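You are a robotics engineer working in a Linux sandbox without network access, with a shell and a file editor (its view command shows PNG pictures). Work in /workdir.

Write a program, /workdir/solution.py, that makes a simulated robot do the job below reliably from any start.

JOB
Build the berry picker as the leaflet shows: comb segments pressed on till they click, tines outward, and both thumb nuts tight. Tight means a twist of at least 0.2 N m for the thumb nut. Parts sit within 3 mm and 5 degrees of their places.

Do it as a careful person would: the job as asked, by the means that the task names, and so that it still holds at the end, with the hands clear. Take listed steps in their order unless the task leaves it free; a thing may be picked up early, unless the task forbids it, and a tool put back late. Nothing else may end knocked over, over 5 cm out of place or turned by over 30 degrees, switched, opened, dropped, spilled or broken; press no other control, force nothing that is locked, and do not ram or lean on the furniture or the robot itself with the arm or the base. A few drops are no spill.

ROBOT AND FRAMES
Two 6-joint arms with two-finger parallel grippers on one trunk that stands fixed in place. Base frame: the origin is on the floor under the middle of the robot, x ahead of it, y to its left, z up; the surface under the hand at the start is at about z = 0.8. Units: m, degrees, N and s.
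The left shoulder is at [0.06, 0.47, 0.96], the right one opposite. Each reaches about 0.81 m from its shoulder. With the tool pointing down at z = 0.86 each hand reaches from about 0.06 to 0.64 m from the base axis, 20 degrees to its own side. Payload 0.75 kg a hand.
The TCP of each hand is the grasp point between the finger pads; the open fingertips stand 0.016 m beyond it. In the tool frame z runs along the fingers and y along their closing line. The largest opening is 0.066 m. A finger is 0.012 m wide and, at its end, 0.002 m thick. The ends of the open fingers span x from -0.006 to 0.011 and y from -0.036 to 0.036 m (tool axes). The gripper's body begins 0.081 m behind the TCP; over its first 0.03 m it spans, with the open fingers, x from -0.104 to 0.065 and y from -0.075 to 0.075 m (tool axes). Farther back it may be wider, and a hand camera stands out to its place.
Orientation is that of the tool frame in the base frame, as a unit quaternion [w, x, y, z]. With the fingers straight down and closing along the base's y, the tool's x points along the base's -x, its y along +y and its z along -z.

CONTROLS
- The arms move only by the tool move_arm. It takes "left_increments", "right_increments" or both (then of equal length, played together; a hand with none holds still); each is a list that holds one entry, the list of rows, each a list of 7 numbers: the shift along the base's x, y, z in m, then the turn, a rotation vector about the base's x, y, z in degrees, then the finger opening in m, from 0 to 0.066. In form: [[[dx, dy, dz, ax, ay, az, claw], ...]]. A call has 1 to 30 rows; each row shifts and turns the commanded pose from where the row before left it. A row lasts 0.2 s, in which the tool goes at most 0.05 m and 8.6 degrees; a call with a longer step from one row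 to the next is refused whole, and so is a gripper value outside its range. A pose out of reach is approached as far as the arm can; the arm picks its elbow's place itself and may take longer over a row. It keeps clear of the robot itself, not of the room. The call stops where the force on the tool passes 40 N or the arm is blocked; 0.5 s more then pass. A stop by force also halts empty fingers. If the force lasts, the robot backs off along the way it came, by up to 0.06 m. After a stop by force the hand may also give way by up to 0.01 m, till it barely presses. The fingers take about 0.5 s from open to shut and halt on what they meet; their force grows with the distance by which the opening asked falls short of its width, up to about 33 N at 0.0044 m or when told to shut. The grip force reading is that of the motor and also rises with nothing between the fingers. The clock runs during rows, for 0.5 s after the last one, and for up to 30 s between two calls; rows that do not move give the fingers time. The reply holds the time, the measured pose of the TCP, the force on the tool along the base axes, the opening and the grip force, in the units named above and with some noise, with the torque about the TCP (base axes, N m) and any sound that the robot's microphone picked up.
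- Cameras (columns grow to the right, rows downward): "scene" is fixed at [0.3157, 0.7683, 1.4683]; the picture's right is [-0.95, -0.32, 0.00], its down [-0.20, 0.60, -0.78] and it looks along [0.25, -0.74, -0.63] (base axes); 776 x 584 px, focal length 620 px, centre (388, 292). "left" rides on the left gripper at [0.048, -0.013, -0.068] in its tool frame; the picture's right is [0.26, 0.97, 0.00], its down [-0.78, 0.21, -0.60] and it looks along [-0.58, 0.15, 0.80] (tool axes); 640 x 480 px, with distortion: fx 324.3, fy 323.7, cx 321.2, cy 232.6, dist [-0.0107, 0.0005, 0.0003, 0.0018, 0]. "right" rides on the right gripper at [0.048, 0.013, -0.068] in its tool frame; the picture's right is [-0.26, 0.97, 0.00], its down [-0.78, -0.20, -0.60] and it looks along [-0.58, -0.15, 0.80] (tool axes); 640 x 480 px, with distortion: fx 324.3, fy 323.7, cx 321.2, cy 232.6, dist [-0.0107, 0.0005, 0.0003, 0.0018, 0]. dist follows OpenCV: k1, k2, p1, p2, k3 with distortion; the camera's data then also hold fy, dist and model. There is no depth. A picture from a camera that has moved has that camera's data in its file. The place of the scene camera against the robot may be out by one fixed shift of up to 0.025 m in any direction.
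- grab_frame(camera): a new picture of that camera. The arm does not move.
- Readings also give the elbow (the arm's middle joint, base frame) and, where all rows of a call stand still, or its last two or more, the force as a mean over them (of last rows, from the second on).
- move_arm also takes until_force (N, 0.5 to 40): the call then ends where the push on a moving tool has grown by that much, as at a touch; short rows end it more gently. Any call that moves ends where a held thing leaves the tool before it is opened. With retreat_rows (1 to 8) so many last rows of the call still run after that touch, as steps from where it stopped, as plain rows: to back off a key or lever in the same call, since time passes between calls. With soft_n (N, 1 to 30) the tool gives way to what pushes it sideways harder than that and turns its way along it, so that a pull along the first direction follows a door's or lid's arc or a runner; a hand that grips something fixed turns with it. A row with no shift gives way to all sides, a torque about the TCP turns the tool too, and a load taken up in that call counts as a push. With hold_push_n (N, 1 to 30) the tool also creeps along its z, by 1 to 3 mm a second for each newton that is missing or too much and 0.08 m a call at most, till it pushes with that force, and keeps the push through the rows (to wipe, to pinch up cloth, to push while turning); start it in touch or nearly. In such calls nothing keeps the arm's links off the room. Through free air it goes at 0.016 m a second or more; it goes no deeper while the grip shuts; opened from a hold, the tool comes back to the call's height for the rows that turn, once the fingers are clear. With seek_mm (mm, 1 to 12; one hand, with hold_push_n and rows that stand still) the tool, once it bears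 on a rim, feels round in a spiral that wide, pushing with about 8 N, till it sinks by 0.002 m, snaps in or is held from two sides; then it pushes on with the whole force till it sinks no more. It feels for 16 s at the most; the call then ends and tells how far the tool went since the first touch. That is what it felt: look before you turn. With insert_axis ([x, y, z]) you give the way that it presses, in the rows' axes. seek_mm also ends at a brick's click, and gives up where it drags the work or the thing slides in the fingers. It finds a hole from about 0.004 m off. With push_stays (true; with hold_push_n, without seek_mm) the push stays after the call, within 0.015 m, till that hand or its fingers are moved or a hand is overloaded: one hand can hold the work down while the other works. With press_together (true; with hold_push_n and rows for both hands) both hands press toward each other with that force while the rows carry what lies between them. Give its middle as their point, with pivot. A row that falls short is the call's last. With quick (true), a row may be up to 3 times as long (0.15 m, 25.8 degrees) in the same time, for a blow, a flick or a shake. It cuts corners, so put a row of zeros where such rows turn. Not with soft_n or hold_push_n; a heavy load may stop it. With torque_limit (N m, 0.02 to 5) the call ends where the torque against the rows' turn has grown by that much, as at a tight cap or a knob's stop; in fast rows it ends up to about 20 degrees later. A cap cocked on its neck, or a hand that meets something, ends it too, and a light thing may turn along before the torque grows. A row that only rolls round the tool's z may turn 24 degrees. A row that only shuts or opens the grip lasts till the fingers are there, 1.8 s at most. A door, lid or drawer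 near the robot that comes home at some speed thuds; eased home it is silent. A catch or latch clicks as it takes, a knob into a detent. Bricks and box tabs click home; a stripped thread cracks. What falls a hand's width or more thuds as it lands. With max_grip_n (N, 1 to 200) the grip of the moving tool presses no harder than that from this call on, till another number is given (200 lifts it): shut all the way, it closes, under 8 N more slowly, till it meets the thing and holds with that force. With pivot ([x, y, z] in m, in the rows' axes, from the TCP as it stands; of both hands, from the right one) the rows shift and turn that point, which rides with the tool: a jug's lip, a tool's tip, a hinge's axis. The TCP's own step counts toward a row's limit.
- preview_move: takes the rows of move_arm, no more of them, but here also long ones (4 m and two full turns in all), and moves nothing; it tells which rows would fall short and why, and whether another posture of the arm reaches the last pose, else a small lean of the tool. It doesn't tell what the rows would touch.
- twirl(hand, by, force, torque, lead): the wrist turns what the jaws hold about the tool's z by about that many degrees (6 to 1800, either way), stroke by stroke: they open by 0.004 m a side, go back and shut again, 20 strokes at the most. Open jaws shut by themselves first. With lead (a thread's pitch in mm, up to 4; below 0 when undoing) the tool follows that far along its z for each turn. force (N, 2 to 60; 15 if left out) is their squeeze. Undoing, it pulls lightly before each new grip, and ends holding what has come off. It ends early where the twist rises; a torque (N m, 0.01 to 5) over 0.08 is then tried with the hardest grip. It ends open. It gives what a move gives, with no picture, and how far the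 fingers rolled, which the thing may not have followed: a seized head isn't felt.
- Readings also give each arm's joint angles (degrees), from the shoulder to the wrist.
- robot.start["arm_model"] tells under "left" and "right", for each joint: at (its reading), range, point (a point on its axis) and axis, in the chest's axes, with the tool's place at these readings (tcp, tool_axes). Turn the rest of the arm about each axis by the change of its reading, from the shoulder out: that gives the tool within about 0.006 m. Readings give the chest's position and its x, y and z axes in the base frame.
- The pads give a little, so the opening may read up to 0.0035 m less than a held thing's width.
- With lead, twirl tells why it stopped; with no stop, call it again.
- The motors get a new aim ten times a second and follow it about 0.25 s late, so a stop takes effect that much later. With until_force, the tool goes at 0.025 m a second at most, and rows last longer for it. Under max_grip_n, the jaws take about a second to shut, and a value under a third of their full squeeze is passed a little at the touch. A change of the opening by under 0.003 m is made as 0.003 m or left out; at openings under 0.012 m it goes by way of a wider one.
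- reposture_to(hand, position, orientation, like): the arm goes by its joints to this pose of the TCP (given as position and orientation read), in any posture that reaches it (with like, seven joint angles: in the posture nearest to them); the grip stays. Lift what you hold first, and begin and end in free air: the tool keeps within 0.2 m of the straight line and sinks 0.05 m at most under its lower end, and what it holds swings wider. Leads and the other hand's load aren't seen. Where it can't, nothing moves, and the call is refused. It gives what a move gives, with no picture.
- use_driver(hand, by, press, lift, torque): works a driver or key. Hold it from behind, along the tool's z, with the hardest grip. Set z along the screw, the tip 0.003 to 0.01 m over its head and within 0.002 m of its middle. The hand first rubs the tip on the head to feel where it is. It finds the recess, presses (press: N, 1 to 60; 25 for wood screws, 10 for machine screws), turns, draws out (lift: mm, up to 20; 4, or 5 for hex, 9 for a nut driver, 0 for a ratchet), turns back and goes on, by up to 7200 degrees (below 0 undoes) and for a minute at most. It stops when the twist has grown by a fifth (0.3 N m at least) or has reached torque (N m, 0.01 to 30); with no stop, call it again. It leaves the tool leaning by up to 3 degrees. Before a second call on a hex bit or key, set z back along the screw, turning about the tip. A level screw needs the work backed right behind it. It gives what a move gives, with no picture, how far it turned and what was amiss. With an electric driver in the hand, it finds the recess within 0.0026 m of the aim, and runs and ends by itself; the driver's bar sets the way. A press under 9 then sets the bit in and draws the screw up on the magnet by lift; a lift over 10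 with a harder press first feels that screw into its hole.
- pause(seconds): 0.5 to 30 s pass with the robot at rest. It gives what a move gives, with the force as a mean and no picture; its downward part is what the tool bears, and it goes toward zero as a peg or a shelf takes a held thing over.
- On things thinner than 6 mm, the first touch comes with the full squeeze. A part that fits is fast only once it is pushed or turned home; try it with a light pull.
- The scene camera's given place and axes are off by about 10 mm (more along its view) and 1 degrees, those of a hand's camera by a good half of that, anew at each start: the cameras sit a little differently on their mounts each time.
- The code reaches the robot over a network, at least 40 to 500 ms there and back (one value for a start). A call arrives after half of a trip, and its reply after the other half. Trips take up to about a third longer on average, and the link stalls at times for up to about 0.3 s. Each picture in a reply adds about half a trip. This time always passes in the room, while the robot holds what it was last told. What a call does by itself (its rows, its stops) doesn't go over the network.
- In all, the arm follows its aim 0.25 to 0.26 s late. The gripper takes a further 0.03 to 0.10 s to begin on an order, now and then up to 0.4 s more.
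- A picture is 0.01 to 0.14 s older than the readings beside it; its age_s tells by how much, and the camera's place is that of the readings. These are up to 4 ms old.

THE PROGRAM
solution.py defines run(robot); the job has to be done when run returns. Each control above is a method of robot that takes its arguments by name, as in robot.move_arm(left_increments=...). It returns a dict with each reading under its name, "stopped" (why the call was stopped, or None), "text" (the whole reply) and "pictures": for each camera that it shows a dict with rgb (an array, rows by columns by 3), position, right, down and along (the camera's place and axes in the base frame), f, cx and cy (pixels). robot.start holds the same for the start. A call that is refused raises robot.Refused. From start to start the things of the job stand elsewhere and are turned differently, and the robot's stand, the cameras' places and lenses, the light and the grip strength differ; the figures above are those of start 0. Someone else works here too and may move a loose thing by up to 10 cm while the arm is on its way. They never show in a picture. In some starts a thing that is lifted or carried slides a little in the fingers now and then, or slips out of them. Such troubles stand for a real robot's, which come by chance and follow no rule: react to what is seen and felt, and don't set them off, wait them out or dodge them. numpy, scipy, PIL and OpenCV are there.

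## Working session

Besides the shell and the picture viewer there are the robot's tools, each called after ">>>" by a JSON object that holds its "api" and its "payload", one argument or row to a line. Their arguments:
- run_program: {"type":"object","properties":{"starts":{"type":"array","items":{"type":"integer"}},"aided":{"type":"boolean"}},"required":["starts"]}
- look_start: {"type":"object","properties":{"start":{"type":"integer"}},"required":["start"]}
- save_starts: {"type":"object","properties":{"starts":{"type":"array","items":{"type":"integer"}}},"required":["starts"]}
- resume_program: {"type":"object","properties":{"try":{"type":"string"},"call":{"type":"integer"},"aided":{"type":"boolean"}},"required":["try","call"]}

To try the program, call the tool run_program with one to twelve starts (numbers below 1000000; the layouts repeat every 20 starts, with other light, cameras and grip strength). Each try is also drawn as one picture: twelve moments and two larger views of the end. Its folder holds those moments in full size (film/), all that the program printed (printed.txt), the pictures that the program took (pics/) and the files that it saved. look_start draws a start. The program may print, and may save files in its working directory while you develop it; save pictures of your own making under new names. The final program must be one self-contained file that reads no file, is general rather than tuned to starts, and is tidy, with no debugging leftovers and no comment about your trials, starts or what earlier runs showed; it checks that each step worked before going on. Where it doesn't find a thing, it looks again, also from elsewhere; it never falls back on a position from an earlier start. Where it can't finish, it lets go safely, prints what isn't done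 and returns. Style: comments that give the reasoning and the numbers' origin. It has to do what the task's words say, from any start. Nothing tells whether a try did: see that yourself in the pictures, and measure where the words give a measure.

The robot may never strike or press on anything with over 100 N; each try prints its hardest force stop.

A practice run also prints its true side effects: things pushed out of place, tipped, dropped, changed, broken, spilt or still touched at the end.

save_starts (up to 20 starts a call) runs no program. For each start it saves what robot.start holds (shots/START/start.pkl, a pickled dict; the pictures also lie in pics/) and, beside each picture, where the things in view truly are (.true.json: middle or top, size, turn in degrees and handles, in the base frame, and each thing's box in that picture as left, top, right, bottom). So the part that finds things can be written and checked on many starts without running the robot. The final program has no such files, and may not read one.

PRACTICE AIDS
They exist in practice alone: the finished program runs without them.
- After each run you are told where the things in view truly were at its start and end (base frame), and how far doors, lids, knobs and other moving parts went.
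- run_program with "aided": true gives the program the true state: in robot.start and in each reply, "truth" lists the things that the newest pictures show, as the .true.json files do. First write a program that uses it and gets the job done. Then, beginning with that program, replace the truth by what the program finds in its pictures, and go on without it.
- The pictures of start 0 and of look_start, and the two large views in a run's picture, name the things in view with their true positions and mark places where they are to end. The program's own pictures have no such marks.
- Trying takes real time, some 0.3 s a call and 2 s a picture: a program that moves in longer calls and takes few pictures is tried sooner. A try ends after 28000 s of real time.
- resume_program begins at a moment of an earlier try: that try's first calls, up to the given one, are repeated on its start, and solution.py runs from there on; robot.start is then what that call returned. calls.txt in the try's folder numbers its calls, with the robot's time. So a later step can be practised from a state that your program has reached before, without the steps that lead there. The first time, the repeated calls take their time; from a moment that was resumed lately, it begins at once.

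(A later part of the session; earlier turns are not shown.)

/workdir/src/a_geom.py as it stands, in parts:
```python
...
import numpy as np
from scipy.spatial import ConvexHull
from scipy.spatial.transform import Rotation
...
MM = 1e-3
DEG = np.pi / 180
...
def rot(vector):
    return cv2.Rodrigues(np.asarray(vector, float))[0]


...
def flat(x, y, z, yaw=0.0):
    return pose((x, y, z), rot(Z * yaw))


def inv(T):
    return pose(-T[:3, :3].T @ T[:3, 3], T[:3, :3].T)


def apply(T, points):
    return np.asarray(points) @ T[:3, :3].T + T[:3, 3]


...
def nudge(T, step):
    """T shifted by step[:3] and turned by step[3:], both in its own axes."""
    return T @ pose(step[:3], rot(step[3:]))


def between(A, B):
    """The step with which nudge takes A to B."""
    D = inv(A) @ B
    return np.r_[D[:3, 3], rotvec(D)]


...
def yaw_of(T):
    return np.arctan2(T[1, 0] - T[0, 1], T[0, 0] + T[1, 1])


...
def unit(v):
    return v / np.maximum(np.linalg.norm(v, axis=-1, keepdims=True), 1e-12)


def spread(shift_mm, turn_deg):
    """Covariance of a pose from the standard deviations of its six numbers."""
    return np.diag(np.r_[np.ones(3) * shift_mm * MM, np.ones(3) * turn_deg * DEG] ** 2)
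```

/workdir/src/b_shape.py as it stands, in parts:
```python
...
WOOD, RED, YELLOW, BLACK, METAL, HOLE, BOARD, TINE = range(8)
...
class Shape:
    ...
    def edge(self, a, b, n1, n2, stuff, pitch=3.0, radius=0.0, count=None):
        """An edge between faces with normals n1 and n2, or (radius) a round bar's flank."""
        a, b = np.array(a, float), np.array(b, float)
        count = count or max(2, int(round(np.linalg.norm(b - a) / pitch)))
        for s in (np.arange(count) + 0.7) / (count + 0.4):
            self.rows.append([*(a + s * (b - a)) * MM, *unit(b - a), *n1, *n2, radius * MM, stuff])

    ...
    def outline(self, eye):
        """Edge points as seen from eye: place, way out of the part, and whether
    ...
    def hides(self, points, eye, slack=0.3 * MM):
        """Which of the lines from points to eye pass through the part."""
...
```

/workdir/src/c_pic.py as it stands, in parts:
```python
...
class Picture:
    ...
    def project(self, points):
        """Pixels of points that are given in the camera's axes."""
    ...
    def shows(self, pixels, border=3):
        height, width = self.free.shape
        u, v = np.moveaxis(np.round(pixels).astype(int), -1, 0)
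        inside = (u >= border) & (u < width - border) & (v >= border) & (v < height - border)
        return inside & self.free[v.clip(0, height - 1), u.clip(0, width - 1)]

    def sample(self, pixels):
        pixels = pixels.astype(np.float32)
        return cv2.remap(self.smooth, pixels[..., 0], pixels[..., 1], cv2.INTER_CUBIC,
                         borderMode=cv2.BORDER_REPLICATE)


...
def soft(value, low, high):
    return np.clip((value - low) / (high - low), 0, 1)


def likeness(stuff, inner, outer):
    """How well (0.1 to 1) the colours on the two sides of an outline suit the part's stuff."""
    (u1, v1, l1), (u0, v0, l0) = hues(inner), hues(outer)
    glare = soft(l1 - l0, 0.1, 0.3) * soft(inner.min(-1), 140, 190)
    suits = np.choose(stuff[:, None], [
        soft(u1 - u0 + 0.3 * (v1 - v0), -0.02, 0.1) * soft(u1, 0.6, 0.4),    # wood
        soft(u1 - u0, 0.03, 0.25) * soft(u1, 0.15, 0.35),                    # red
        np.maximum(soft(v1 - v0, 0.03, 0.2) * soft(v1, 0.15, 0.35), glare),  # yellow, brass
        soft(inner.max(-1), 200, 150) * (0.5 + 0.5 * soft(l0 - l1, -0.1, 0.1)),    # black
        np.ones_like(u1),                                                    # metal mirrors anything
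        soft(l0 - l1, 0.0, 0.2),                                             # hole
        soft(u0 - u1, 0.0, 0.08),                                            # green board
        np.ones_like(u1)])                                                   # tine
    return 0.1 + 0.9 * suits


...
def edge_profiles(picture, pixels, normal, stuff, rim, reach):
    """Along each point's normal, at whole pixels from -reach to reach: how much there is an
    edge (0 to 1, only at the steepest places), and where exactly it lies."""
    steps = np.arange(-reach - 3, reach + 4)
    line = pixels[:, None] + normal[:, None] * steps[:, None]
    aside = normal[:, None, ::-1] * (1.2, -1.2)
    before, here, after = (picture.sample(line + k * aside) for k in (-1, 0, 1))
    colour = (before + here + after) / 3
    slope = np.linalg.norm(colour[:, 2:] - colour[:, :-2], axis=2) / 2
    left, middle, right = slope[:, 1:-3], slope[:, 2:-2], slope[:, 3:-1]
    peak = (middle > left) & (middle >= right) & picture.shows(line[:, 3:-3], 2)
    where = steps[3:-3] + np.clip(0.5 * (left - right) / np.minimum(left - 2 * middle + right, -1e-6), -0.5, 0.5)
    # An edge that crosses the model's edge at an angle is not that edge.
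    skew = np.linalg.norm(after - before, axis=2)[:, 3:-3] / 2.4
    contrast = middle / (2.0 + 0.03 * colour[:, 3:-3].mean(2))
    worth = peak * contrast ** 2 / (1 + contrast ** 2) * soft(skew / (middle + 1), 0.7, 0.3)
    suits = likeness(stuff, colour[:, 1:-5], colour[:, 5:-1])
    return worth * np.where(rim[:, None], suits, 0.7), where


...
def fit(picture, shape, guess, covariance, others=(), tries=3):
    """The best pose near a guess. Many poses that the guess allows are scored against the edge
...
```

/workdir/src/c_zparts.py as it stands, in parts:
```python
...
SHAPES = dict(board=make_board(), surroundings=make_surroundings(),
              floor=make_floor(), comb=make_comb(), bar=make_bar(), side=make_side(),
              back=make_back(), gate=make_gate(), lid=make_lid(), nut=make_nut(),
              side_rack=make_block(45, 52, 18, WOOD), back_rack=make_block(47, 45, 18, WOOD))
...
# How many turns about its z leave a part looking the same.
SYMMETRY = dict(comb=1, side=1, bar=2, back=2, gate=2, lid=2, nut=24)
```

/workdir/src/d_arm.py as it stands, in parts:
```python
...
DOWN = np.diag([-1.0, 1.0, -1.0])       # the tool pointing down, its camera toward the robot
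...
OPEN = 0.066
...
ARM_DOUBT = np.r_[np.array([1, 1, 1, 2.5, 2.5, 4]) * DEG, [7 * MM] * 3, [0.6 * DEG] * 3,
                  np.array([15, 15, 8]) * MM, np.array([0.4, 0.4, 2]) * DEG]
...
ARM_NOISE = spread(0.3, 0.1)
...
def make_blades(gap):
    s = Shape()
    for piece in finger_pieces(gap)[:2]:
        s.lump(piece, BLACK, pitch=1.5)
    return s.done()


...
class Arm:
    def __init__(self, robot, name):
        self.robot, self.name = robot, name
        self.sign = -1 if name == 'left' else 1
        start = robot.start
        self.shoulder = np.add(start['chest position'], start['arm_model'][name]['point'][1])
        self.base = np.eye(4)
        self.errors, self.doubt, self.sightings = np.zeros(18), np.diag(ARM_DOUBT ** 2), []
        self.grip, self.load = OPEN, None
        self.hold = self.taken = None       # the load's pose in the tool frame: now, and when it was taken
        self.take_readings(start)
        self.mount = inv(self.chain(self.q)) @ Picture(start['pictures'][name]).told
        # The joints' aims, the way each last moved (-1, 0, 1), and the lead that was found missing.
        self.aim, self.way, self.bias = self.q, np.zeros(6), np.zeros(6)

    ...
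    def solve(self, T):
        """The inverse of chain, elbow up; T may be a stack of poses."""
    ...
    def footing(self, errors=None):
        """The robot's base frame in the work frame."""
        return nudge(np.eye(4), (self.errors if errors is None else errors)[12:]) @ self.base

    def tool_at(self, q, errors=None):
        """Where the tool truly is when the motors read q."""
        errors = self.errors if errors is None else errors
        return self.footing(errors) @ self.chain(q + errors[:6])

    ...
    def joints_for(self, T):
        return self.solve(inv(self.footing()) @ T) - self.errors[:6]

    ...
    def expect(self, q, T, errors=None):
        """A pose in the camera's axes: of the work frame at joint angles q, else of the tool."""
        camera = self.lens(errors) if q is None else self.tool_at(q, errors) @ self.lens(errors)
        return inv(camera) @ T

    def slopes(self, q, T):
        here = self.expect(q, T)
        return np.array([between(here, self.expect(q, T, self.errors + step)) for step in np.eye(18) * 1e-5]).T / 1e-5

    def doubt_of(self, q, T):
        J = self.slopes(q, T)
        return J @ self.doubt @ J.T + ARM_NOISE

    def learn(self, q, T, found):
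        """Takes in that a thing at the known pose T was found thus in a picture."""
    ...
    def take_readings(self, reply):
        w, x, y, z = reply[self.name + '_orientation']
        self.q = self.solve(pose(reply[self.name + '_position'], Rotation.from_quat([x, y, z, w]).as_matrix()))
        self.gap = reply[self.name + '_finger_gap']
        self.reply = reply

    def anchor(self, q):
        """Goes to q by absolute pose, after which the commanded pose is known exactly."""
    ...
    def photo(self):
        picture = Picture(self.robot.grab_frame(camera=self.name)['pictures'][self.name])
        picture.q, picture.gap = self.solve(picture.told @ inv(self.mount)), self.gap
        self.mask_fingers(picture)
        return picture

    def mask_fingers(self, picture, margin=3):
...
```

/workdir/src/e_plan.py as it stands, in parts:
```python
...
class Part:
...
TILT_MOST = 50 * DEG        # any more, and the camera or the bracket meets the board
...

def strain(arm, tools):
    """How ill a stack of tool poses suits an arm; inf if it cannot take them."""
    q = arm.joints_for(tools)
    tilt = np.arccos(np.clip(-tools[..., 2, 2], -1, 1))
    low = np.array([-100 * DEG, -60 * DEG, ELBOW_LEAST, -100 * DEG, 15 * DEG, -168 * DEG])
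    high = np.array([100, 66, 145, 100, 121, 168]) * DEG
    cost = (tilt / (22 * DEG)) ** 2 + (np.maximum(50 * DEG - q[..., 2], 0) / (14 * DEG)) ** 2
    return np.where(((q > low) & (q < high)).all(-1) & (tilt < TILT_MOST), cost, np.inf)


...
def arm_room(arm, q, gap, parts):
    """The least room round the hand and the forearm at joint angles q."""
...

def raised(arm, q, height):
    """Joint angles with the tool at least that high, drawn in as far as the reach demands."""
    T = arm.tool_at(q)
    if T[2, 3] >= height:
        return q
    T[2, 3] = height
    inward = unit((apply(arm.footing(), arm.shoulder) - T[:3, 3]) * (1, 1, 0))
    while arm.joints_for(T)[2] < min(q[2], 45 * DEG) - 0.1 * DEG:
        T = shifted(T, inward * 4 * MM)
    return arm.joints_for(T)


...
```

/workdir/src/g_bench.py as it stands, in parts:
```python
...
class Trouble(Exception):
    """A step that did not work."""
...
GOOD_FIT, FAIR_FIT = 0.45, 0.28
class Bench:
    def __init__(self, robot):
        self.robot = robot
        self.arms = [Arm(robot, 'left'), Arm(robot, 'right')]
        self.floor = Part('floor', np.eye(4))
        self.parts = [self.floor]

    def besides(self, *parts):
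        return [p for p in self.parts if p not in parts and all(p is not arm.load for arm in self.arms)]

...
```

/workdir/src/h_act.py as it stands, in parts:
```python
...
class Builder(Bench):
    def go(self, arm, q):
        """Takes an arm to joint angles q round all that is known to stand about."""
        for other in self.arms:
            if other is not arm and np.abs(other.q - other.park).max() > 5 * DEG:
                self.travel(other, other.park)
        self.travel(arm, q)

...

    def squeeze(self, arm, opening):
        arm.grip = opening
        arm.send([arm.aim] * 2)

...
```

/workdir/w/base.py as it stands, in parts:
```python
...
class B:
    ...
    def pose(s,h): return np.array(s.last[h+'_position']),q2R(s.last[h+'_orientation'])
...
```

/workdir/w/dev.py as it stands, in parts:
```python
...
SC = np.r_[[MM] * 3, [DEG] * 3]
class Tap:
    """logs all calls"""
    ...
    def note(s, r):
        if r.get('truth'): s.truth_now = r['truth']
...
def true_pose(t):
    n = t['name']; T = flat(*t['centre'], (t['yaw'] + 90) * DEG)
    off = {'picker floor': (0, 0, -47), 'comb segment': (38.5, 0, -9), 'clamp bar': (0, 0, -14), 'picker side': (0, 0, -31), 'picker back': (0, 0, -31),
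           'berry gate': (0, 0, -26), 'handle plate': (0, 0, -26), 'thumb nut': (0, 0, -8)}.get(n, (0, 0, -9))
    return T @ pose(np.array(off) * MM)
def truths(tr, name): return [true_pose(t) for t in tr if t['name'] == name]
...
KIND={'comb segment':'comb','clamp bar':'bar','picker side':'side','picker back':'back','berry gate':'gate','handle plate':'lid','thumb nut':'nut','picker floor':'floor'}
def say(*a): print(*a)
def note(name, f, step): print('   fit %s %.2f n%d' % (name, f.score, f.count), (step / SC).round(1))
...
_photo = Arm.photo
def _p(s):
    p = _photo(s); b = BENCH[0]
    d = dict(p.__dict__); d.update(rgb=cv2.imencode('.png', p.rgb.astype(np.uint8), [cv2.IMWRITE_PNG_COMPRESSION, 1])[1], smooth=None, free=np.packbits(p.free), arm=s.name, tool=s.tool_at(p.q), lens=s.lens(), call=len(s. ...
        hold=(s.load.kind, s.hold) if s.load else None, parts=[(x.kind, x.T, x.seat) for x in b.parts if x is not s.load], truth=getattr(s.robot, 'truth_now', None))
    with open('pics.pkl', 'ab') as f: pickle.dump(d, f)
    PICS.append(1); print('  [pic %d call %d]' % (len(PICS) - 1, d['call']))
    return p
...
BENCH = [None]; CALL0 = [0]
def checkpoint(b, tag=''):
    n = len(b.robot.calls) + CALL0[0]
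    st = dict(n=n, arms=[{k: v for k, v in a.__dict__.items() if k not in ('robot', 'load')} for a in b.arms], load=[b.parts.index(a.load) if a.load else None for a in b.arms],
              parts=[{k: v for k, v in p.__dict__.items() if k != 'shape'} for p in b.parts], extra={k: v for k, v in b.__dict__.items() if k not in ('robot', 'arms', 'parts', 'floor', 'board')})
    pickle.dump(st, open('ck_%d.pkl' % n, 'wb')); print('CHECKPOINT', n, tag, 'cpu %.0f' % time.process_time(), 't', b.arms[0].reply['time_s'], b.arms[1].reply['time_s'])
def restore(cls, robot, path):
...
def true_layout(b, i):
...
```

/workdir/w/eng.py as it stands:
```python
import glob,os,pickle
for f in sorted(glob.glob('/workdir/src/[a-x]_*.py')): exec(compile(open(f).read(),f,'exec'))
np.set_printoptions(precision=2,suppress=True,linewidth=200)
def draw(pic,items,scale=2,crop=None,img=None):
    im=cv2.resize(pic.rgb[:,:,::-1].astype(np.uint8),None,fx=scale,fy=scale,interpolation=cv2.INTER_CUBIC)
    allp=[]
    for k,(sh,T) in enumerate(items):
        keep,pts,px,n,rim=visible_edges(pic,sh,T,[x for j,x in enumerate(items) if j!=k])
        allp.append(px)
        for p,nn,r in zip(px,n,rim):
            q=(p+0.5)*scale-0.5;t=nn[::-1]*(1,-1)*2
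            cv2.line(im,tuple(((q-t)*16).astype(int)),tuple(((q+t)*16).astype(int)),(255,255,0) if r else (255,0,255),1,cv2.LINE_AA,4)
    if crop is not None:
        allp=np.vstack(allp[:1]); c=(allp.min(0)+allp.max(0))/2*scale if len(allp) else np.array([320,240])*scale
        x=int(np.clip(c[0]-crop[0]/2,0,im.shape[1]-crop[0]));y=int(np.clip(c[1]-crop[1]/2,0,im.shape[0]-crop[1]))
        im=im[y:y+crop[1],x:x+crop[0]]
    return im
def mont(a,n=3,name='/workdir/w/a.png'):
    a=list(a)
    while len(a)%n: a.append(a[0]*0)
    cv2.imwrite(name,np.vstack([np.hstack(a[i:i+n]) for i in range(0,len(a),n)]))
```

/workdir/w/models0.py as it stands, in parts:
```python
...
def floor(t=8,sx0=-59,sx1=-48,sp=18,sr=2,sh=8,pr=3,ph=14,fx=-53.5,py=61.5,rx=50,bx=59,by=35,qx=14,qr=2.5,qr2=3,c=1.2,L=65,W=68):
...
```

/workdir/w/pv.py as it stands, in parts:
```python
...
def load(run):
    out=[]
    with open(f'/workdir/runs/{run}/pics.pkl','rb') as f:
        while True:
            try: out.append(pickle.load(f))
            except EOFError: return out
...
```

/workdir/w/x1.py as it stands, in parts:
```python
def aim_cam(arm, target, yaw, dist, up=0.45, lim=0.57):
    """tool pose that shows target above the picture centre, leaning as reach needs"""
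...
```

```bash
cd /workdir
python - <<'E'
p='src/e_plan.py';s=open(p).read()
s=s.replace('''def strain(arm, tools):
''','''def strain(arm, tools, tilt_most=TILT_MOST):
''').replace("(tilt < TILT_MOST), cost","(tilt < tilt_most), cost")
s=s.replace('''def raised(arm, q, height):''','''def viewpoint(arm, target, eye, parts):
    """Joint angles with the camera at eye and the target above the fingers in its picture, or None."""
    lens, ray = arm.lens(), unit(target - eye)
    square = Rotation.align_vectors([ray], [lens[:3, :3] @ unit(np.array([0, -0.35, 1]))])[0].as_matrix()
    turns = [rot(ray * roll) @ square for roll in np.arange(0, 360, 10) * DEG]
    tools = np.array([pose(eye - turn @ lens[:3, 3], turn) for turn in turns])
    q = arm.joints_for(tools)
    costs = strain(arm, tools, 75 * DEG) + ((q - arm.q) ** 2).sum(1) / 4
    for i in np.argsort(costs)[:np.isfinite(costs).sum()]:
        if arm_room(arm, q[i], OPEN, parts) > 15 * MM:
            return q[i]
    return None


def raised(arm, q, height):''')
open(p,'w').write(s)
E
cat > w/t31.py <<'E'
from eng import *
import time,json
exec(open('/workdir/w/dev.py').read());exec(open('/workdir/w/x1.py').read())
class R: pass
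def eye(arm,target,dist,head,elev):
    toward=unit((apply(arm.footing(),arm.shoulder)-target)*(1,1,0))
    return target+dist*(rot(Z*-arm.sign*head*DEG)@toward*np.cos(elev*DEG)+Z*np.sin(elev*DEG))
I=np.eye(4)
for i in (0,5,14,6):
    r=R(); r.start=pickle.load(open(f'/workdir/shots/{i}/start.pkl','rb'))
    b=Builder(r);F=true_layout(b,i)
    for a in b.arms:
        a.base=inv(F);t=np.array([0,0,.02])
        old=[a.joints_for(aim_cam(a,t,a.sign*y*DEG,d,lim=.57-.02*(k%3))) for k,(y,d) in enumerate([(0,.30),(0,.25),(45,.24),(95,.25),(-40,.26),(-85,.27),(0,.23)])]
        new=[]
        for d,h,e in [(.33,20,50),(.25,-10,38),(.26,-60,42),(.25,40,38),(.26,85,45),(.27,130,62)]:
            q=viewpoint(a,t,eye(a,t,d,h,e),b.parts);new.append(q)
            if q is not None:a.q=q
        sv=[]
        for x,y in[(.06,.1),(-.12,.1),(-.12,.32),(.06,.32)]:
            t2=np.array([x,-a.sign*y,0]);q=viewpoint(a,t2,t2+Z*.3,b.parts);sv.append(q)
            if q is not None:a.q=q
        def post(qs):
            info=np.diag(ARM_DOUBT**-2.)
            for q in qs:
                if q is None: continue
                J=a.slopes(q,I);info+=J.T@np.linalg.inv(spread(.5,.2))@J
                J=a.slopes(None,I);info+=J.T@np.linalg.inv(spread(.6,1.))@J
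            return np.sqrt(np.diag(np.linalg.inv(info)))/np.r_[[DEG]*6,SC,SC]
        print(i,a.name);print(' old',post(old));print(' new',post(new+sv[:2]))
        if i in(5,):
            for q in new+sv: print('   ',None if q is None else ((q/DEG).round(),a.tool_at(q)[:3,3]))
        else: print('  ',[q is not None for q in new+sv])
E
cd w && python t31.py
```

```text
0 left
 old [0.76 0.49 0.51 0.29 0.46 0.95 0.37 0.26 0.22 0.07 0.2  0.26 6.36 5.81 4.29 0.35 0.33 1.04]
 new [0.75 0.29 0.16 0.06 0.11 0.35 0.36 0.25 0.21 0.06 0.2  0.26 6.11 5.46 2.49 0.17 0.15 0.76]
   [True, True, True, True, True, False, True, True, True, True]
0 right
 old [0.76 0.49 0.5  0.28 0.45 0.93 0.37 0.26 0.22 0.07 0.2  0.26 6.45 5.78 4.3  0.35 0.34 1.02]
 new [0.75 0.28 0.15 0.06 0.11 0.35 0.36 0.25 0.21 0.06 0.2  0.26 6.22 5.44 2.53 0.17 0.15 0.76]
   [True, True, True, True, True, False, True, True, True, True]
5 left
 old [0.72 0.51 0.52 0.22 0.4  0.7  0.37 0.26 0.22 0.07 0.2  0.26 7.19 6.07 4.55 0.35 0.34 0.84]
 new [0.71 0.4  0.33 0.1  0.17 0.44 0.42 0.3  0.25 0.08 0.22 0.29 7.06 5.84 3.69 0.22 0.21 0.74]
    (array([56., 33., 48., -4., 74., 31.]), array([-0.12,  0.08,  0.23]))
    (array([ 46.,  32.,  69.,  13.,  46., -34.]), array([-0.06,  0.1 ,  0.15]))
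    (array([  32.,   51.,   38.,   36.,   69., -155.]), array([0.02, 0.13, 0.15]))
    (array([ 65.,  48.,  41., -28.,  70.,  52.]), array([-0.12,  0.03,  0.15]))
    None
    None
    None
    (array([ 48.,  32.,  49.,  10.,  85., 128.]), array([-0.12,  0.13,  0.22]))
    (array([ 27.,   1.,  96.,  14.,  73., 113.]), array([-0.13,  0.35,  0.22]))
    (array([ 22.,  30.,  53.,   7.,  81., 141.]), array([0.04, 0.34, 0.22]))
5 right
 old [0.77 0.47 0.48 0.29 0.45 0.95 0.37 0.26 0.22 0.07 0.2  0.26 5.32 6.47 4.18 0.34 0.33 1.06]
 new [0.76 0.28 0.16 0.06 0.12 0.35 0.36 0.25 0.21 0.06 0.2  0.26 5.   6.18 2.38 0.15 0.17 0.77]
    (array([ 50.,   8.,  86., -12.,  67.,  19.]), array([-0.13, -0.05,  0.23]))
    (array([ 33.,   7., 107.,  16.,  33., -43.]), array([-0.08, -0.09,  0.15]))
    (array([  18.,   35.,   60.,   30.,   80., -103.]), array([ 0.02, -0.12,  0.16]))
    (array([ 61.,  25.,  81., -38.,  66.,  43.]), array([-0.12,  0.01,  0.14]))
    (array([ 62.,  45.,  45., -37.,  87., 143.]), array([-0.1 ,  0.07,  0.16]))
    None
    (array([ 26.,  32.,  50.,   2.,  81., 157.]), array([ 0.04, -0.12,  0.22]))
    (array([ 35.,   0.,  96.,   6.,  67., 144.]), array([-0.14, -0.12,  0.22]))
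    (array([  4., -17., 114.,   7.,  66., 143.]), array([-0.14, -0.33,  0.22]))
    (array([  4.,  16.,  74.,   3.,  72., 154.]), array([ 0.03, -0.33,  0.22]))
14 left
 old [0.71 0.5  0.52 0.22 0.42 0.7  0.37 0.26 0.22 0.07 0.2  0.26 7.73 5.47 4.6  0.35 0.35 0.83]
 new [0.71 0.39 0.33 0.1  0.17 0.44 0.42 0.3  0.25 0.07 0.22 0.29 7.63 5.21 3.72 0.23 0.19 0.74]
   [True, True, True, True, False, False, False, True, True, True]
14 right
 old [0.8  0.48 0.5  0.31 0.46 1.11 0.37 0.27 0.22 0.07 0.2  0.26 4.91 6.11 3.98 0.33 0.34 1.19]
 new [0.78 0.26 0.15 0.05 0.11 0.35 0.37 0.26 0.21 0.07 0.2  0.26 4.47 5.7  1.89 0.13 0.16 0.79]
   [True, True, True, True, True, False, True, True, True, True]
6 left
 old [0.79 0.49 0.5  0.3  0.46 1.1  0.37 0.26 0.22 0.07 0.2  0.26 5.97 5.41 4.06 0.34 0.33 1.17]
 new [0.78 0.27 0.17 0.06 0.12 0.35 0.36 0.25 0.21 0.06 0.2  0.26 5.63 4.96 2.1  0.16 0.15 0.79]
   [True, True, True, True, True, False, True, True, True, True]
6 right
 old [0.76 0.49 0.49 0.27 0.43 0.9  0.37 0.26 0.22 0.07 0.2  0.26 7.03 5.19 4.3  0.35 0.33 1.  ]
 new [0.75 0.34 0.24 0.07 0.14 0.39 0.39 0.27 0.23 0.06 0.21 0.27 6.84 4.82 2.96 0.2  0.17 0.76]
   [True, True, True, True, False, False, True, True, True, True]
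```

```bash
cd /workdir && cat > w/t32.py <<'E'
from eng import *
import time,json
exec(open('/workdir/w/dev.py').read())
class R: pass
for i in range(20):
    r=R(); r.start=pickle.load(open(f'/workdir/shots/{i}/start.pkl','rb'))
    T={}
    for c in ['scene','left','right']:
        for t in json.load(open(f'/workdir/shots/{i}/pics/000_{c}.true.json'))['things']: T[(t['name'],tuple(t['centre']))]=t
    F=truths(T.values(),'picker floor')[0]
    print(i,[(t['name'][:9],((inv(F)@true_pose(t))[:3,3]*1000).round().tolist(),round(t['yaw']+90),t['tilt'],t['foot_top_z']) for t in T.values() if t['name'] in KIND and (t['tilt'] or t['foot_top_z'][0]<.8145)], sorted(set(t['name'] for t in T.values() if t['name'] not in KIND)) if i<3 else '')
E
cd w && python t32.py
```

```text
0 [] ['picker work board', 'side wall block']
1 [] ['side wall block']
2 [] ['picker work board']
3 [] 
4 [] 
5 [('comb segm', [-25.0, 405.0, -15.0], 3, 0, [0.8, 0.818])] 
6 [] 
7 [('clamp bar', [19.0, -358.0, -7.0], -14, 7, [0.8, 0.844])] 
8 [] 
9 [] 
10 [] 
11 [] 
12 [] 
13 [] 
14 [] 
15 [] 
16 [] 
17 [] 
18 [] 
19 [] 
```

```bash
cd /workdir && cat > src/f_find.py <<'E'

# ---------------------------------------------------------------------------
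# Searching: pictures are laid onto level planes, where the top edges of an
# upright part look the same from everywhere and can be matched by a stencil.
# ---------------------------------------------------------------------------
CELL = 2 * MM
HEADINGS = np.arange(16) * np.pi / 8


@functools.lru_cache(None)
def stencil(kind):
    """A part's edges from straight above: points, the headings out of the part, and their stuff."""
    shape, eye = SHAPES[kind], Z * 100.0
    points, out, _, seen = shape.outline(eye)
    keep = seen & (np.abs(shape.tangents[:, 2]) < 0.1) & (shape.stuff != HOLE) & ~shape.hides(points, eye)
    if kind == 'floor':
        keep &= shape.stuff == WOOD     # its pegs are too fine for the cells
    keep = np.flatnonzero(keep)[::max(keep.sum() // 60, 1)]
    return points[keep], np.arctan2(out[keep, 1], out[keep, 0]), shape.stuff[keep]


class Overhead:
    """Several pictures of a square or oblong of the work frame."""

    def __init__(self, pictures, middle, half):
        axes = [np.arange(m - h, m + h, CELL) for m, h in zip(middle, half)]
        self.grid = np.stack(np.meshgrid(*axes, indexing='ij'), -1)
        self.pictures, self.known = pictures, {}

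    def edges(self, level, stuff):
        """For each heading and cell, how much the pictures show an edge of that stuff there."""
        if (level, stuff) not in self.known:
            points = np.dstack([self.grid, np.full(self.grid.shape[:2], level)])
            total = np.zeros((len(HEADINGS), *points.shape[:2]), np.float32)
            weights = np.full(points.shape[:2], 0.02, np.float32)
            for picture in self.pictures:
                local = apply(inv(picture.camera), points)
                pixels = picture.project(local)
                steep = (picture.camera[2, 3] - level) / np.linalg.norm(local, axis=2)
                weight = np.float32(steep ** 3 * (picture.shows(pixels, 6) & (local[..., 2] > 0.03) & (steep > 0.45)))
                column, row, columns, rows = cv2.boundingRect(np.uint8(weight > 0))
                if min(rows, columns) > 2:
                    box = np.s_[row:row + rows, column:column + columns]
                    total[:, box[0], box[1]] += weight[box] * edges_by_heading(picture.sample(pixels[box]), stuff)
                    weights += weight
            self.known[level, stuff] = np.uint8(255 * total / weights)
        return self.known[level, stuff]

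    def search(self, kind, height, most):
        """The likeliest poses of a part that stands at a height, the best first, with their scores."""
        points, headings, stuff = stencil(kind)
        levels = np.round((points[:, 2] + height) / (3 * MM)) * 3 * MM
        rim = int(np.linalg.norm(points[:, :2], axis=1).max() / CELL) + 1
        maps = {key: np.pad(self.edges(*key), ((0, 0), (rim, rim), (rim, rim))) for key in set(zip(levels, stuff))}
        counts = np.where(stuff == TINE, 1, 2)
        rows, columns = self.grid.shape[:2]
        best, best_yaw = np.zeros((2, rows, columns))
        for yaw in np.arange(0, 360 / SYMMETRY[kind], 3) * DEG:
            cells = np.rint((points @ rot(Z * yaw).T)[:, :2] / CELL).astype(int) + rim
            bins = np.rint((headings + yaw) / HEADINGS[1]).astype(int) % len(HEADINGS)
            score = np.zeros((rows, columns), np.uint16)
            for i in np.repeat(np.arange(len(points)), counts // counts.min()):
                score += maps[levels[i], stuff[i]][bins[i], cells[i, 0]:, cells[i, 1]:][:rows, :columns]
            best_yaw[score > best] = yaw
            best = np.maximum(best, score)
        best, found = best / 255 / (counts // counts.min()).sum(), []
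        for _ in range(most):
            cell = np.unravel_index(best.argmax(), best.shape)
            found.append((best[cell], flat(*self.grid[cell], height, best_yaw[cell])))
            best[np.linalg.norm(self.grid - self.grid[cell], axis=2) < 12 * MM] = 0
        return found


def edges_by_heading(colour, stuff):
    along_x, along_y = (cv2.Sobel(colour, cv2.CV_32F, *order) / 8 for order in ((0, 1), (1, 0)))
    xx, yy, xy = (along_x ** 2).sum(2), (along_y ** 2).sum(2), (along_x * along_y).sum(2)
    heading = 0.5 * np.arctan2(2 * xy, xx - yy)
    contrast = (xx + yy) / (4.0 + 0.06 * colour.mean(2)) ** 2
    rows, columns = np.indices(heading.shape, np.float32)
    behind, ahead = (cv2.remap(colour, columns + step * np.sin(heading), rows + step * np.cos(heading),
                               cv2.INTER_LINEAR, borderMode=cv2.BORDER_REPLICATE) for step in (-1.5, 1.5))
    agree = np.cos(heading - np.float32(HEADINGS)[:, None, None])
    suits = np.where(agree > 0, likeness(stuff, behind, ahead), likeness(stuff, ahead, behind))
    return contrast / (1 + contrast) * suits * soft(np.abs(agree), 0.86, 0.97)


def resting(shape, T, board):
    """The pose in which a part settles from T: on the board, on the table, or across the board's edge."""
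    T = flat(*T[:2, 3], 0, yaw_of(T))
    points = np.vstack([np.linspace(corners, corners[::-1], 25).reshape(-1, 3) for corners in shape.corners]
                       + [shape.probes])
    over_board = (np.abs(apply(inv(board) @ T, points)[:, :2]) < SHAPES['board'].high[:2]).all(1)
    ground = np.where(over_board, 0, SHAPES['board'].low[2])
    # Its middle sinks as low as it can, by a shift and two small tilts, with no point underground.
    lift = np.c_[np.ones(len(points)), points[:, 1], -points[:, 0]]
    z, *tilt = linprog((1, 0, 0), -lift, points[:, 2] - ground, bounds=(-0.25, 0.25)).x
    return nudge(T, np.r_[0, 0, z, tilt, 0])
E
python - <<'E'
p='src/a_geom.py';s=open(p).read()
s=s.replace("from scipy.spatial import ConvexHull","from scipy.optimize import linprog\nfrom scipy.spatial import ConvexHull");open(p,'w').write(s)
p='src/c_pic.py';s=open(p).read()
s=s.replace("np.choose(stuff[:, None], [","np.choose(stuff, [").replace("likeness(stuff, colour[:, 1:-5]","likeness(stuff[:, None], colour[:, 1:-5]");open(p,'w').write(s)
p='src/c_zparts.py';s=open(p).read()
s=s.replace("SYMMETRY = dict(comb=1,","SYMMETRY = dict(floor=1, comb=1,");open(p,'w').write(s)
p='src/d_arm.py';s=open(p).read()
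s=s.replace("""        self.mask_fingers(picture)
        return picture
""","""        picture.arm, picture.camera = self, self.tool_at(picture.q) @ self.lens()
        self.mask_fingers(picture)
        return picture
""")
s=s.replace("""        self.take_readings(start)
""","""        self.park = self.solve(pose((0.22, -self.sign * 0.33, 1.12), DOWN))     # high, by its own shoulder
        self.take_readings(start)
""")
open(p,'w').write(s)
p='src/h_act.py';s=open(p).read()
a=s.index('    def go(self');b=s.index('    def squeeze')
go=s[a:b];s=s[:a]+s[b:];open(p,'w').write(s)
p='src/g_bench.py';s=open(p).read()
s+='\n'+go+'''    def look(self, arm, target, offset):
        """A picture of a point from an offset to it, or from as near there as the arm reaches."""
        inward = unit((apply(arm.footing(), arm.shoulder) - target) * (1, 1, 0))
        for shift in (*np.arange(0, 0.21, 0.02), -0.05, -0.1):
            q = viewpoint(arm, target, target + offset + inward * shift, self.besides())
            if q is not None:
                self.go(arm, q)
                return arm.photo()
        return None

    def look_at_floor(self, arm, distance, heading, elevation, target=Z * 0.02):
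        """heading counts in degrees from the arm's shoulder toward the robot's middle."""
        inward = unit((apply(arm.footing(), arm.shoulder) - target) * (1, 1, 0))
        level = rot(Z * -arm.sign * heading * DEG) @ inward
        return self.look(arm, target, distance * (level * np.cos(elevation * DEG) + Z * np.sin(elevation * DEG)))

    def learn_fingers(self, arm, picture):
        """The fingers in a picture tell where the camera sits on the hand."""
        picture.free[:] = True
        guess, doubt = arm.expect(None, np.eye(4)), arm.doubt_of(None, np.eye(4))
        found = fit(picture, make_blades(picture.gap), guess, doubt)
        found = fit(picture, make_blades(picture.gap), found.T, doubt / 10 + ARM_NOISE)
        note('blades', found, between(guess, found.T))
        if found.score > 0.4:
            arm.learn(None, np.eye(4), found)
        arm.mask_fingers(picture)
        picture.camera = arm.tool_at(picture.q) @ arm.lens()

    def learn_floor(self, arm, picture):
        found = fit(picture, self.floor.shape, arm.expect(picture.q, self.floor.T), arm.doubt_of(picture.q, self.floor.T))
        note('learn floor', found, between(arm.expect(picture.q, self.floor.T), found.T))
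        if found.score < GOOD_FIT or found.count < 150:
            return False
        arm.learn(picture.q, self.floor.T, found)
        return True

    def find_floor(self, arm, picture):
        """Searches a picture for the floor, and ties the arm's work frame to it."""
        self.learn_fingers(arm, picture)
        fits = []
        for _, T in Overhead([picture], (0, 0), (0.35, 0.5)).search('floor', 0, 4):
            for quarter in range(4):     # its outline is all but square; the pegs tell its front
                guess = inv(picture.camera) @ T @ flat(0, 0, 0, quarter * np.pi / 2)
                sight = unit(inv(guess)[:3, 3])
                doubt = spread(3, 3)
                doubt[:3, :3] += np.outer(sight, sight) * (15 * MM) ** 2
                found = fit(picture, self.floor.shape, guess, doubt)
                fits.append(fit(picture, self.floor.shape, found.T, doubt / 4))
        found = max(fits, key=lambda f: f.score * min(f.count, 300))
        say('   floor search', np.array([f.score for f in fits]), found.count)
        if found.score < GOOD_FIT or found.count < 150:
            return False
        T = picture.camera @ found.T
        arm.base = inv(flat(*T[:3, 3], yaw_of(T))) @ arm.base
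        arm.learn(picture.q, np.eye(4), found)
        return True

    def calibrate(self, arm):
        """Learns an arm's errors from views of the floor all round."""
        for heading, aside in ((20, 0), (-30, 0), (50, 0), (0, 0.2), (0, -0.2)):
            picture = self.look_at_floor(arm, 0.32, heading, 58, Y * aside)
            if picture and self.find_floor(arm, picture):
                break
        else:
            raise Trouble('the floor of the picker is nowhere to be seen')
        for i, (heading, elevation) in enumerate(((-10, 38), (-60, 42), (40, 38), (85, 45))):
            arm.grip = OPEN if i % 2 else 0.04
            picture = self.look_at_floor(arm, 0.25, heading, elevation)
            if picture:
                self.learn_fingers(arm, picture)
                self.learn_floor(arm, picture)
'''
s=s.replace("""        self.parts = [self.floor]
""","""        self.parts = [self.floor]
        for arm in self.arms:   # till the floor is found, the work frame is where both hands reach well
            arm.base = pose((-0.45, 0, -0.81))
""")
open(p,'w').write(s)
p='w/dev.py';s=open(p).read()
s=s.replace("arm=s.name, tool=","camera=None, errors=s.errors, base=s.base, arm=s.name, tool=")
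s=s.replace("print('CHECKPOINT', n, tag,","print('CHECKPOINT', n, tag, time.strftime('%H:%M:%S'),")
open(p,'w').write(s)
E
cat > w/r8.py <<'E'

@quiet
def run(robot):
    robot = Tap(robot); b = BENCH[0] = Builder(robot); print(time.strftime('%H:%M:%S'))
    for a in b.arms: a.anchor(a.park)
    robot.grab_frame(camera='scene'); b.truth0 = robot.truth_now
    for a in b.arms:
        if a.name == 'right': a.base = b.arms[0].footing()
        b.calibrate(a)
        if a.name == 'left':
            b.board = Part('board', flat(.02, 0, 0)); b.parts += [b.board, Part('surroundings', flat(.02, 0, 0))]
        for x, y in [(.07, .1), (-.12, .1), (-.12, .32), (.07, .32)]:
            p = b.look(a, np.array([x, -a.sign * y, 0]), Z * .3)
            b.learn_floor(a, p)
        print(a.errors / np.r_[[DEG] * 6, SC, SC])
    checkpoint(b)
E
w/mk.sh w/dev.py w/r8.py; cat > w/t33.py <<'E'
from eng import *
import time,json
exec(open('/workdir/w/dev.py').read())
class R: pass
for i in range(0,20,3):
    r=R(); r.start=pickle.load(open(f'/workdir/shots/{i}/start.pkl','rb')); r.grab_frame=lambda camera: r.start
    b=Builder(r);b2=Builder(r);F=true_layout(b2,i)
    for a in b.arms:
        t=time.time();p=_photo(a);ok=b.find_floor(a,p);print(i,a.name,ok,between(F,inv(a.footing()))/SC,round(time.time()-t,1))
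E
cd w; python t33.py 2>&1 | grep -v blades
```

```text
Traceback (most recent call last):
  File "/workdir/w/t33.py", line 9, in <module>
    t=time.time();p=_photo(a);ok=b.find_floor(a,p);print(i,a.name,ok,between(F,inv(a.footing()))/SC,round(time.time()-t,1))
                                 ~~~~~~~~~~~~^^^^^
  File "/workdir/src/g_bench.py", line 160, in find_floor
    self.learn_fingers(arm, picture)
    ~~~~~~~~~~~~~~~~~~^^^^^^^^^^^^^^
  File "/workdir/src/g_bench.py", line 144, in learn_fingers
NameError: name 'note' is not defined. Did you mean: 'None'?
```

```bash
cd /workdir && grep -n "def note\|def say" w/dev.py; sed -n 138,148p src/g_bench.py; wc -l src/*.py w/dev.py; cd w; python t33.py 2>&1 | tail -12
```

```text
11:    def note(s, r):
29:def say(*a): print(*a)
30:def note(name, f, step): print('   fit %s %.2f n%d' % (name, f.score, f.count), (step / SC).round(1))
    def learn_fingers(self, arm, picture):
        """The fingers in a picture tell where the camera sits on the hand."""
        picture.free[:] = True
        guess, doubt = arm.expect(None, np.eye(4)), arm.doubt_of(None, np.eye(4))
        found = fit(picture, make_blades(picture.gap), guess, doubt)
        found = fit(picture, make_blades(picture.gap), found.T, doubt / 10 + ARM_NOISE)
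        note('blades', found, between(guess, found.T))
        if found.score > 0.4:
            arm.learn(None, np.eye(4), found)
        arm.mask_fingers(picture)
        picture.camera = arm.tool_at(picture.q) @ arm.lens()
   91 src/a_geom.py
  141 src/b_shape.py
  201 src/c_pic.py
  150 src/c_zparts.py
  297 src/d_arm.py
  275 src/e_plan.py
   97 src/f_find.py
  192 src/g_bench.py
  226 src/h_act.py
   94 w/dev.py
 1764 total
Traceback (most recent call last):
  File "/workdir/w/t33.py", line 9, in <module>
    t=time.time();p=_photo(a);ok=b.find_floor(a,p);print(i,a.name,ok,between(F,inv(a.footing()))/SC,round(time.time()-t,1))
                                 ~~~~~~~~~~~~^^^^^
  File "/workdir/src/g_bench.py", line 160, in find_floor
    self.learn_fingers(arm, picture)
    ~~~~~~~~~~~~~~~~~~^^^^^^^^^^^^^^
  File "/workdir/src/g_bench.py", line 144, in learn_fingers
    note('blades', found, between(guess, found.T))
    ^^^^
NameError: name 'note' is not defined. Did you mean: 'None'?
```

```bash
cd /workdir/w && echo "exec(compile(open('/workdir/w/dev.py').read(),'/workdir/w/dev.py','exec')); plain_photo=_photo" >> eng.py && sed -i "/exec(open('\/workdir\/w\/dev.py')/d; s/_photo(a)/plain_photo(a)/" t33.py && python t33.py 2>&1 | grep -v blades
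```

```text
   floor search [0.4  0.36 0.34 0.61 0.62 0.39 0.37 0.35 0.59 0.31 0.6  0.42 0.17 0.18 0.18 0.2 ] 260
0 left True [ 4.6   7.6  -1.06  0.01 -0.13  2.22] 3.6
   floor search [0.27 0.32 0.27 0.34 0.25 0.26 0.24 0.28 0.21 0.23 0.21 0.24 0.23 0.26 0.23 0.28] 444
0 right False [-25.  -5.  -5.   0.   0.   0.] 4.1
   floor search [0.51 0.27 0.38 0.32 0.25 0.38 0.27 0.5  0.13 0.09 0.11 0.12 0.18 0.22 0.17 0.19] 296
3 left True [ 0.25 -1.72  9.51  0.01  0.12  0.2 ] 3.9
   floor search [0.38 0.26 0.39 0.51 0.32 0.31 0.29 0.27 0.38 0.37 0.39 0.51 0.28 0.25 0.29 0.26] 431
3 right True [-4.71  1.69 -0.34  0.05 -0.21 -1.56] 4.4
   floor search [0.32 0.36 0.32 0.51 0.35 0.32 0.35 0.5  0.09 0.09 0.08 0.1  0.28 0.26 0.28 0.26] 364
6 left True [ 2.15 -1.56  2.7   0.01 -0.06  2.27] 4.0
   floor search [0.62 0.39 0.43 0.39 0.3  0.29 0.3  0.3  0.18 0.17 0.19 0.18 0.15 0.15 0.14 0.14] 479
6 right True [-1.19  0.64 -2.09  0.05  0.44  4.81] 4.4
   floor search [0.48 0.37 0.44 0.34 0.47 0.23 0.4  0.34 0.13 0.13 0.12 0.12 0.12 0.09 0.13 0.12] 438
9 left True [ 2.72 -0.49 12.16 -0.09  0.1   1.59] 3.8
   floor search [0.39 0.43 0.4  0.38 0.18 0.18 0.2  0.17 0.14 0.18 0.15 0.18 0.17 0.19 0.2  0.17] 215
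9 right False [25. 45. -5.  0.  0.  0.] 3.0
   floor search [0.25 0.23 0.25 0.24 0.24 0.18 0.17 0.2  0.22 0.2  0.2  0.18 0.21 0.2  0.17 0.17] 541
12 left False [-25.  45.  -5.   0.   0.   0.] 3.5
   floor search [0.62 0.43 0.43 0.47 0.18 0.2  0.2  0.18 0.16 0.13 0.14 0.16 0.2  0.18 0.23 0.17] 254
12 right True [-0.66 -2.67 -1.92  0.12  0.23  2.13] 3.6
   floor search [0.36 0.35 0.45 0.33 0.21 0.17 0.22 0.2  0.19 0.16 0.15 0.19 0.21 0.17 0.17 0.24] 305
15 left True [-0.93 -8.01  1.81  0.17  0.07 -2.54] 3.7
   floor search [0.32 0.31 0.36 0.33 0.2  0.24 0.22 0.21 0.38 0.53 0.59 0.46 0.2  0.22 0.18 0.21] 271
15 right True [  4.46 -17.88  -3.91   0.09   0.04  -2.61] 3.6
   floor search [0.39 0.35 0.63 0.37 0.63 0.36 0.38 0.36 0.43 0.27 0.39 0.24 0.25 0.2  0.33 0.22] 430
18 left True [ 5.98 -0.41  1.14  0.1   0.06  0.26] 4.0
   floor search [0.55 0.42 0.46 0.47 0.11 0.14 0.12 0.11 0.19 0.2  0.2  0.2  0.2  0.2  0.2  0.19] 270
18 right True [-119.62 -372.06   -3.02    0.03    0.12 -143.28] 3.9
```

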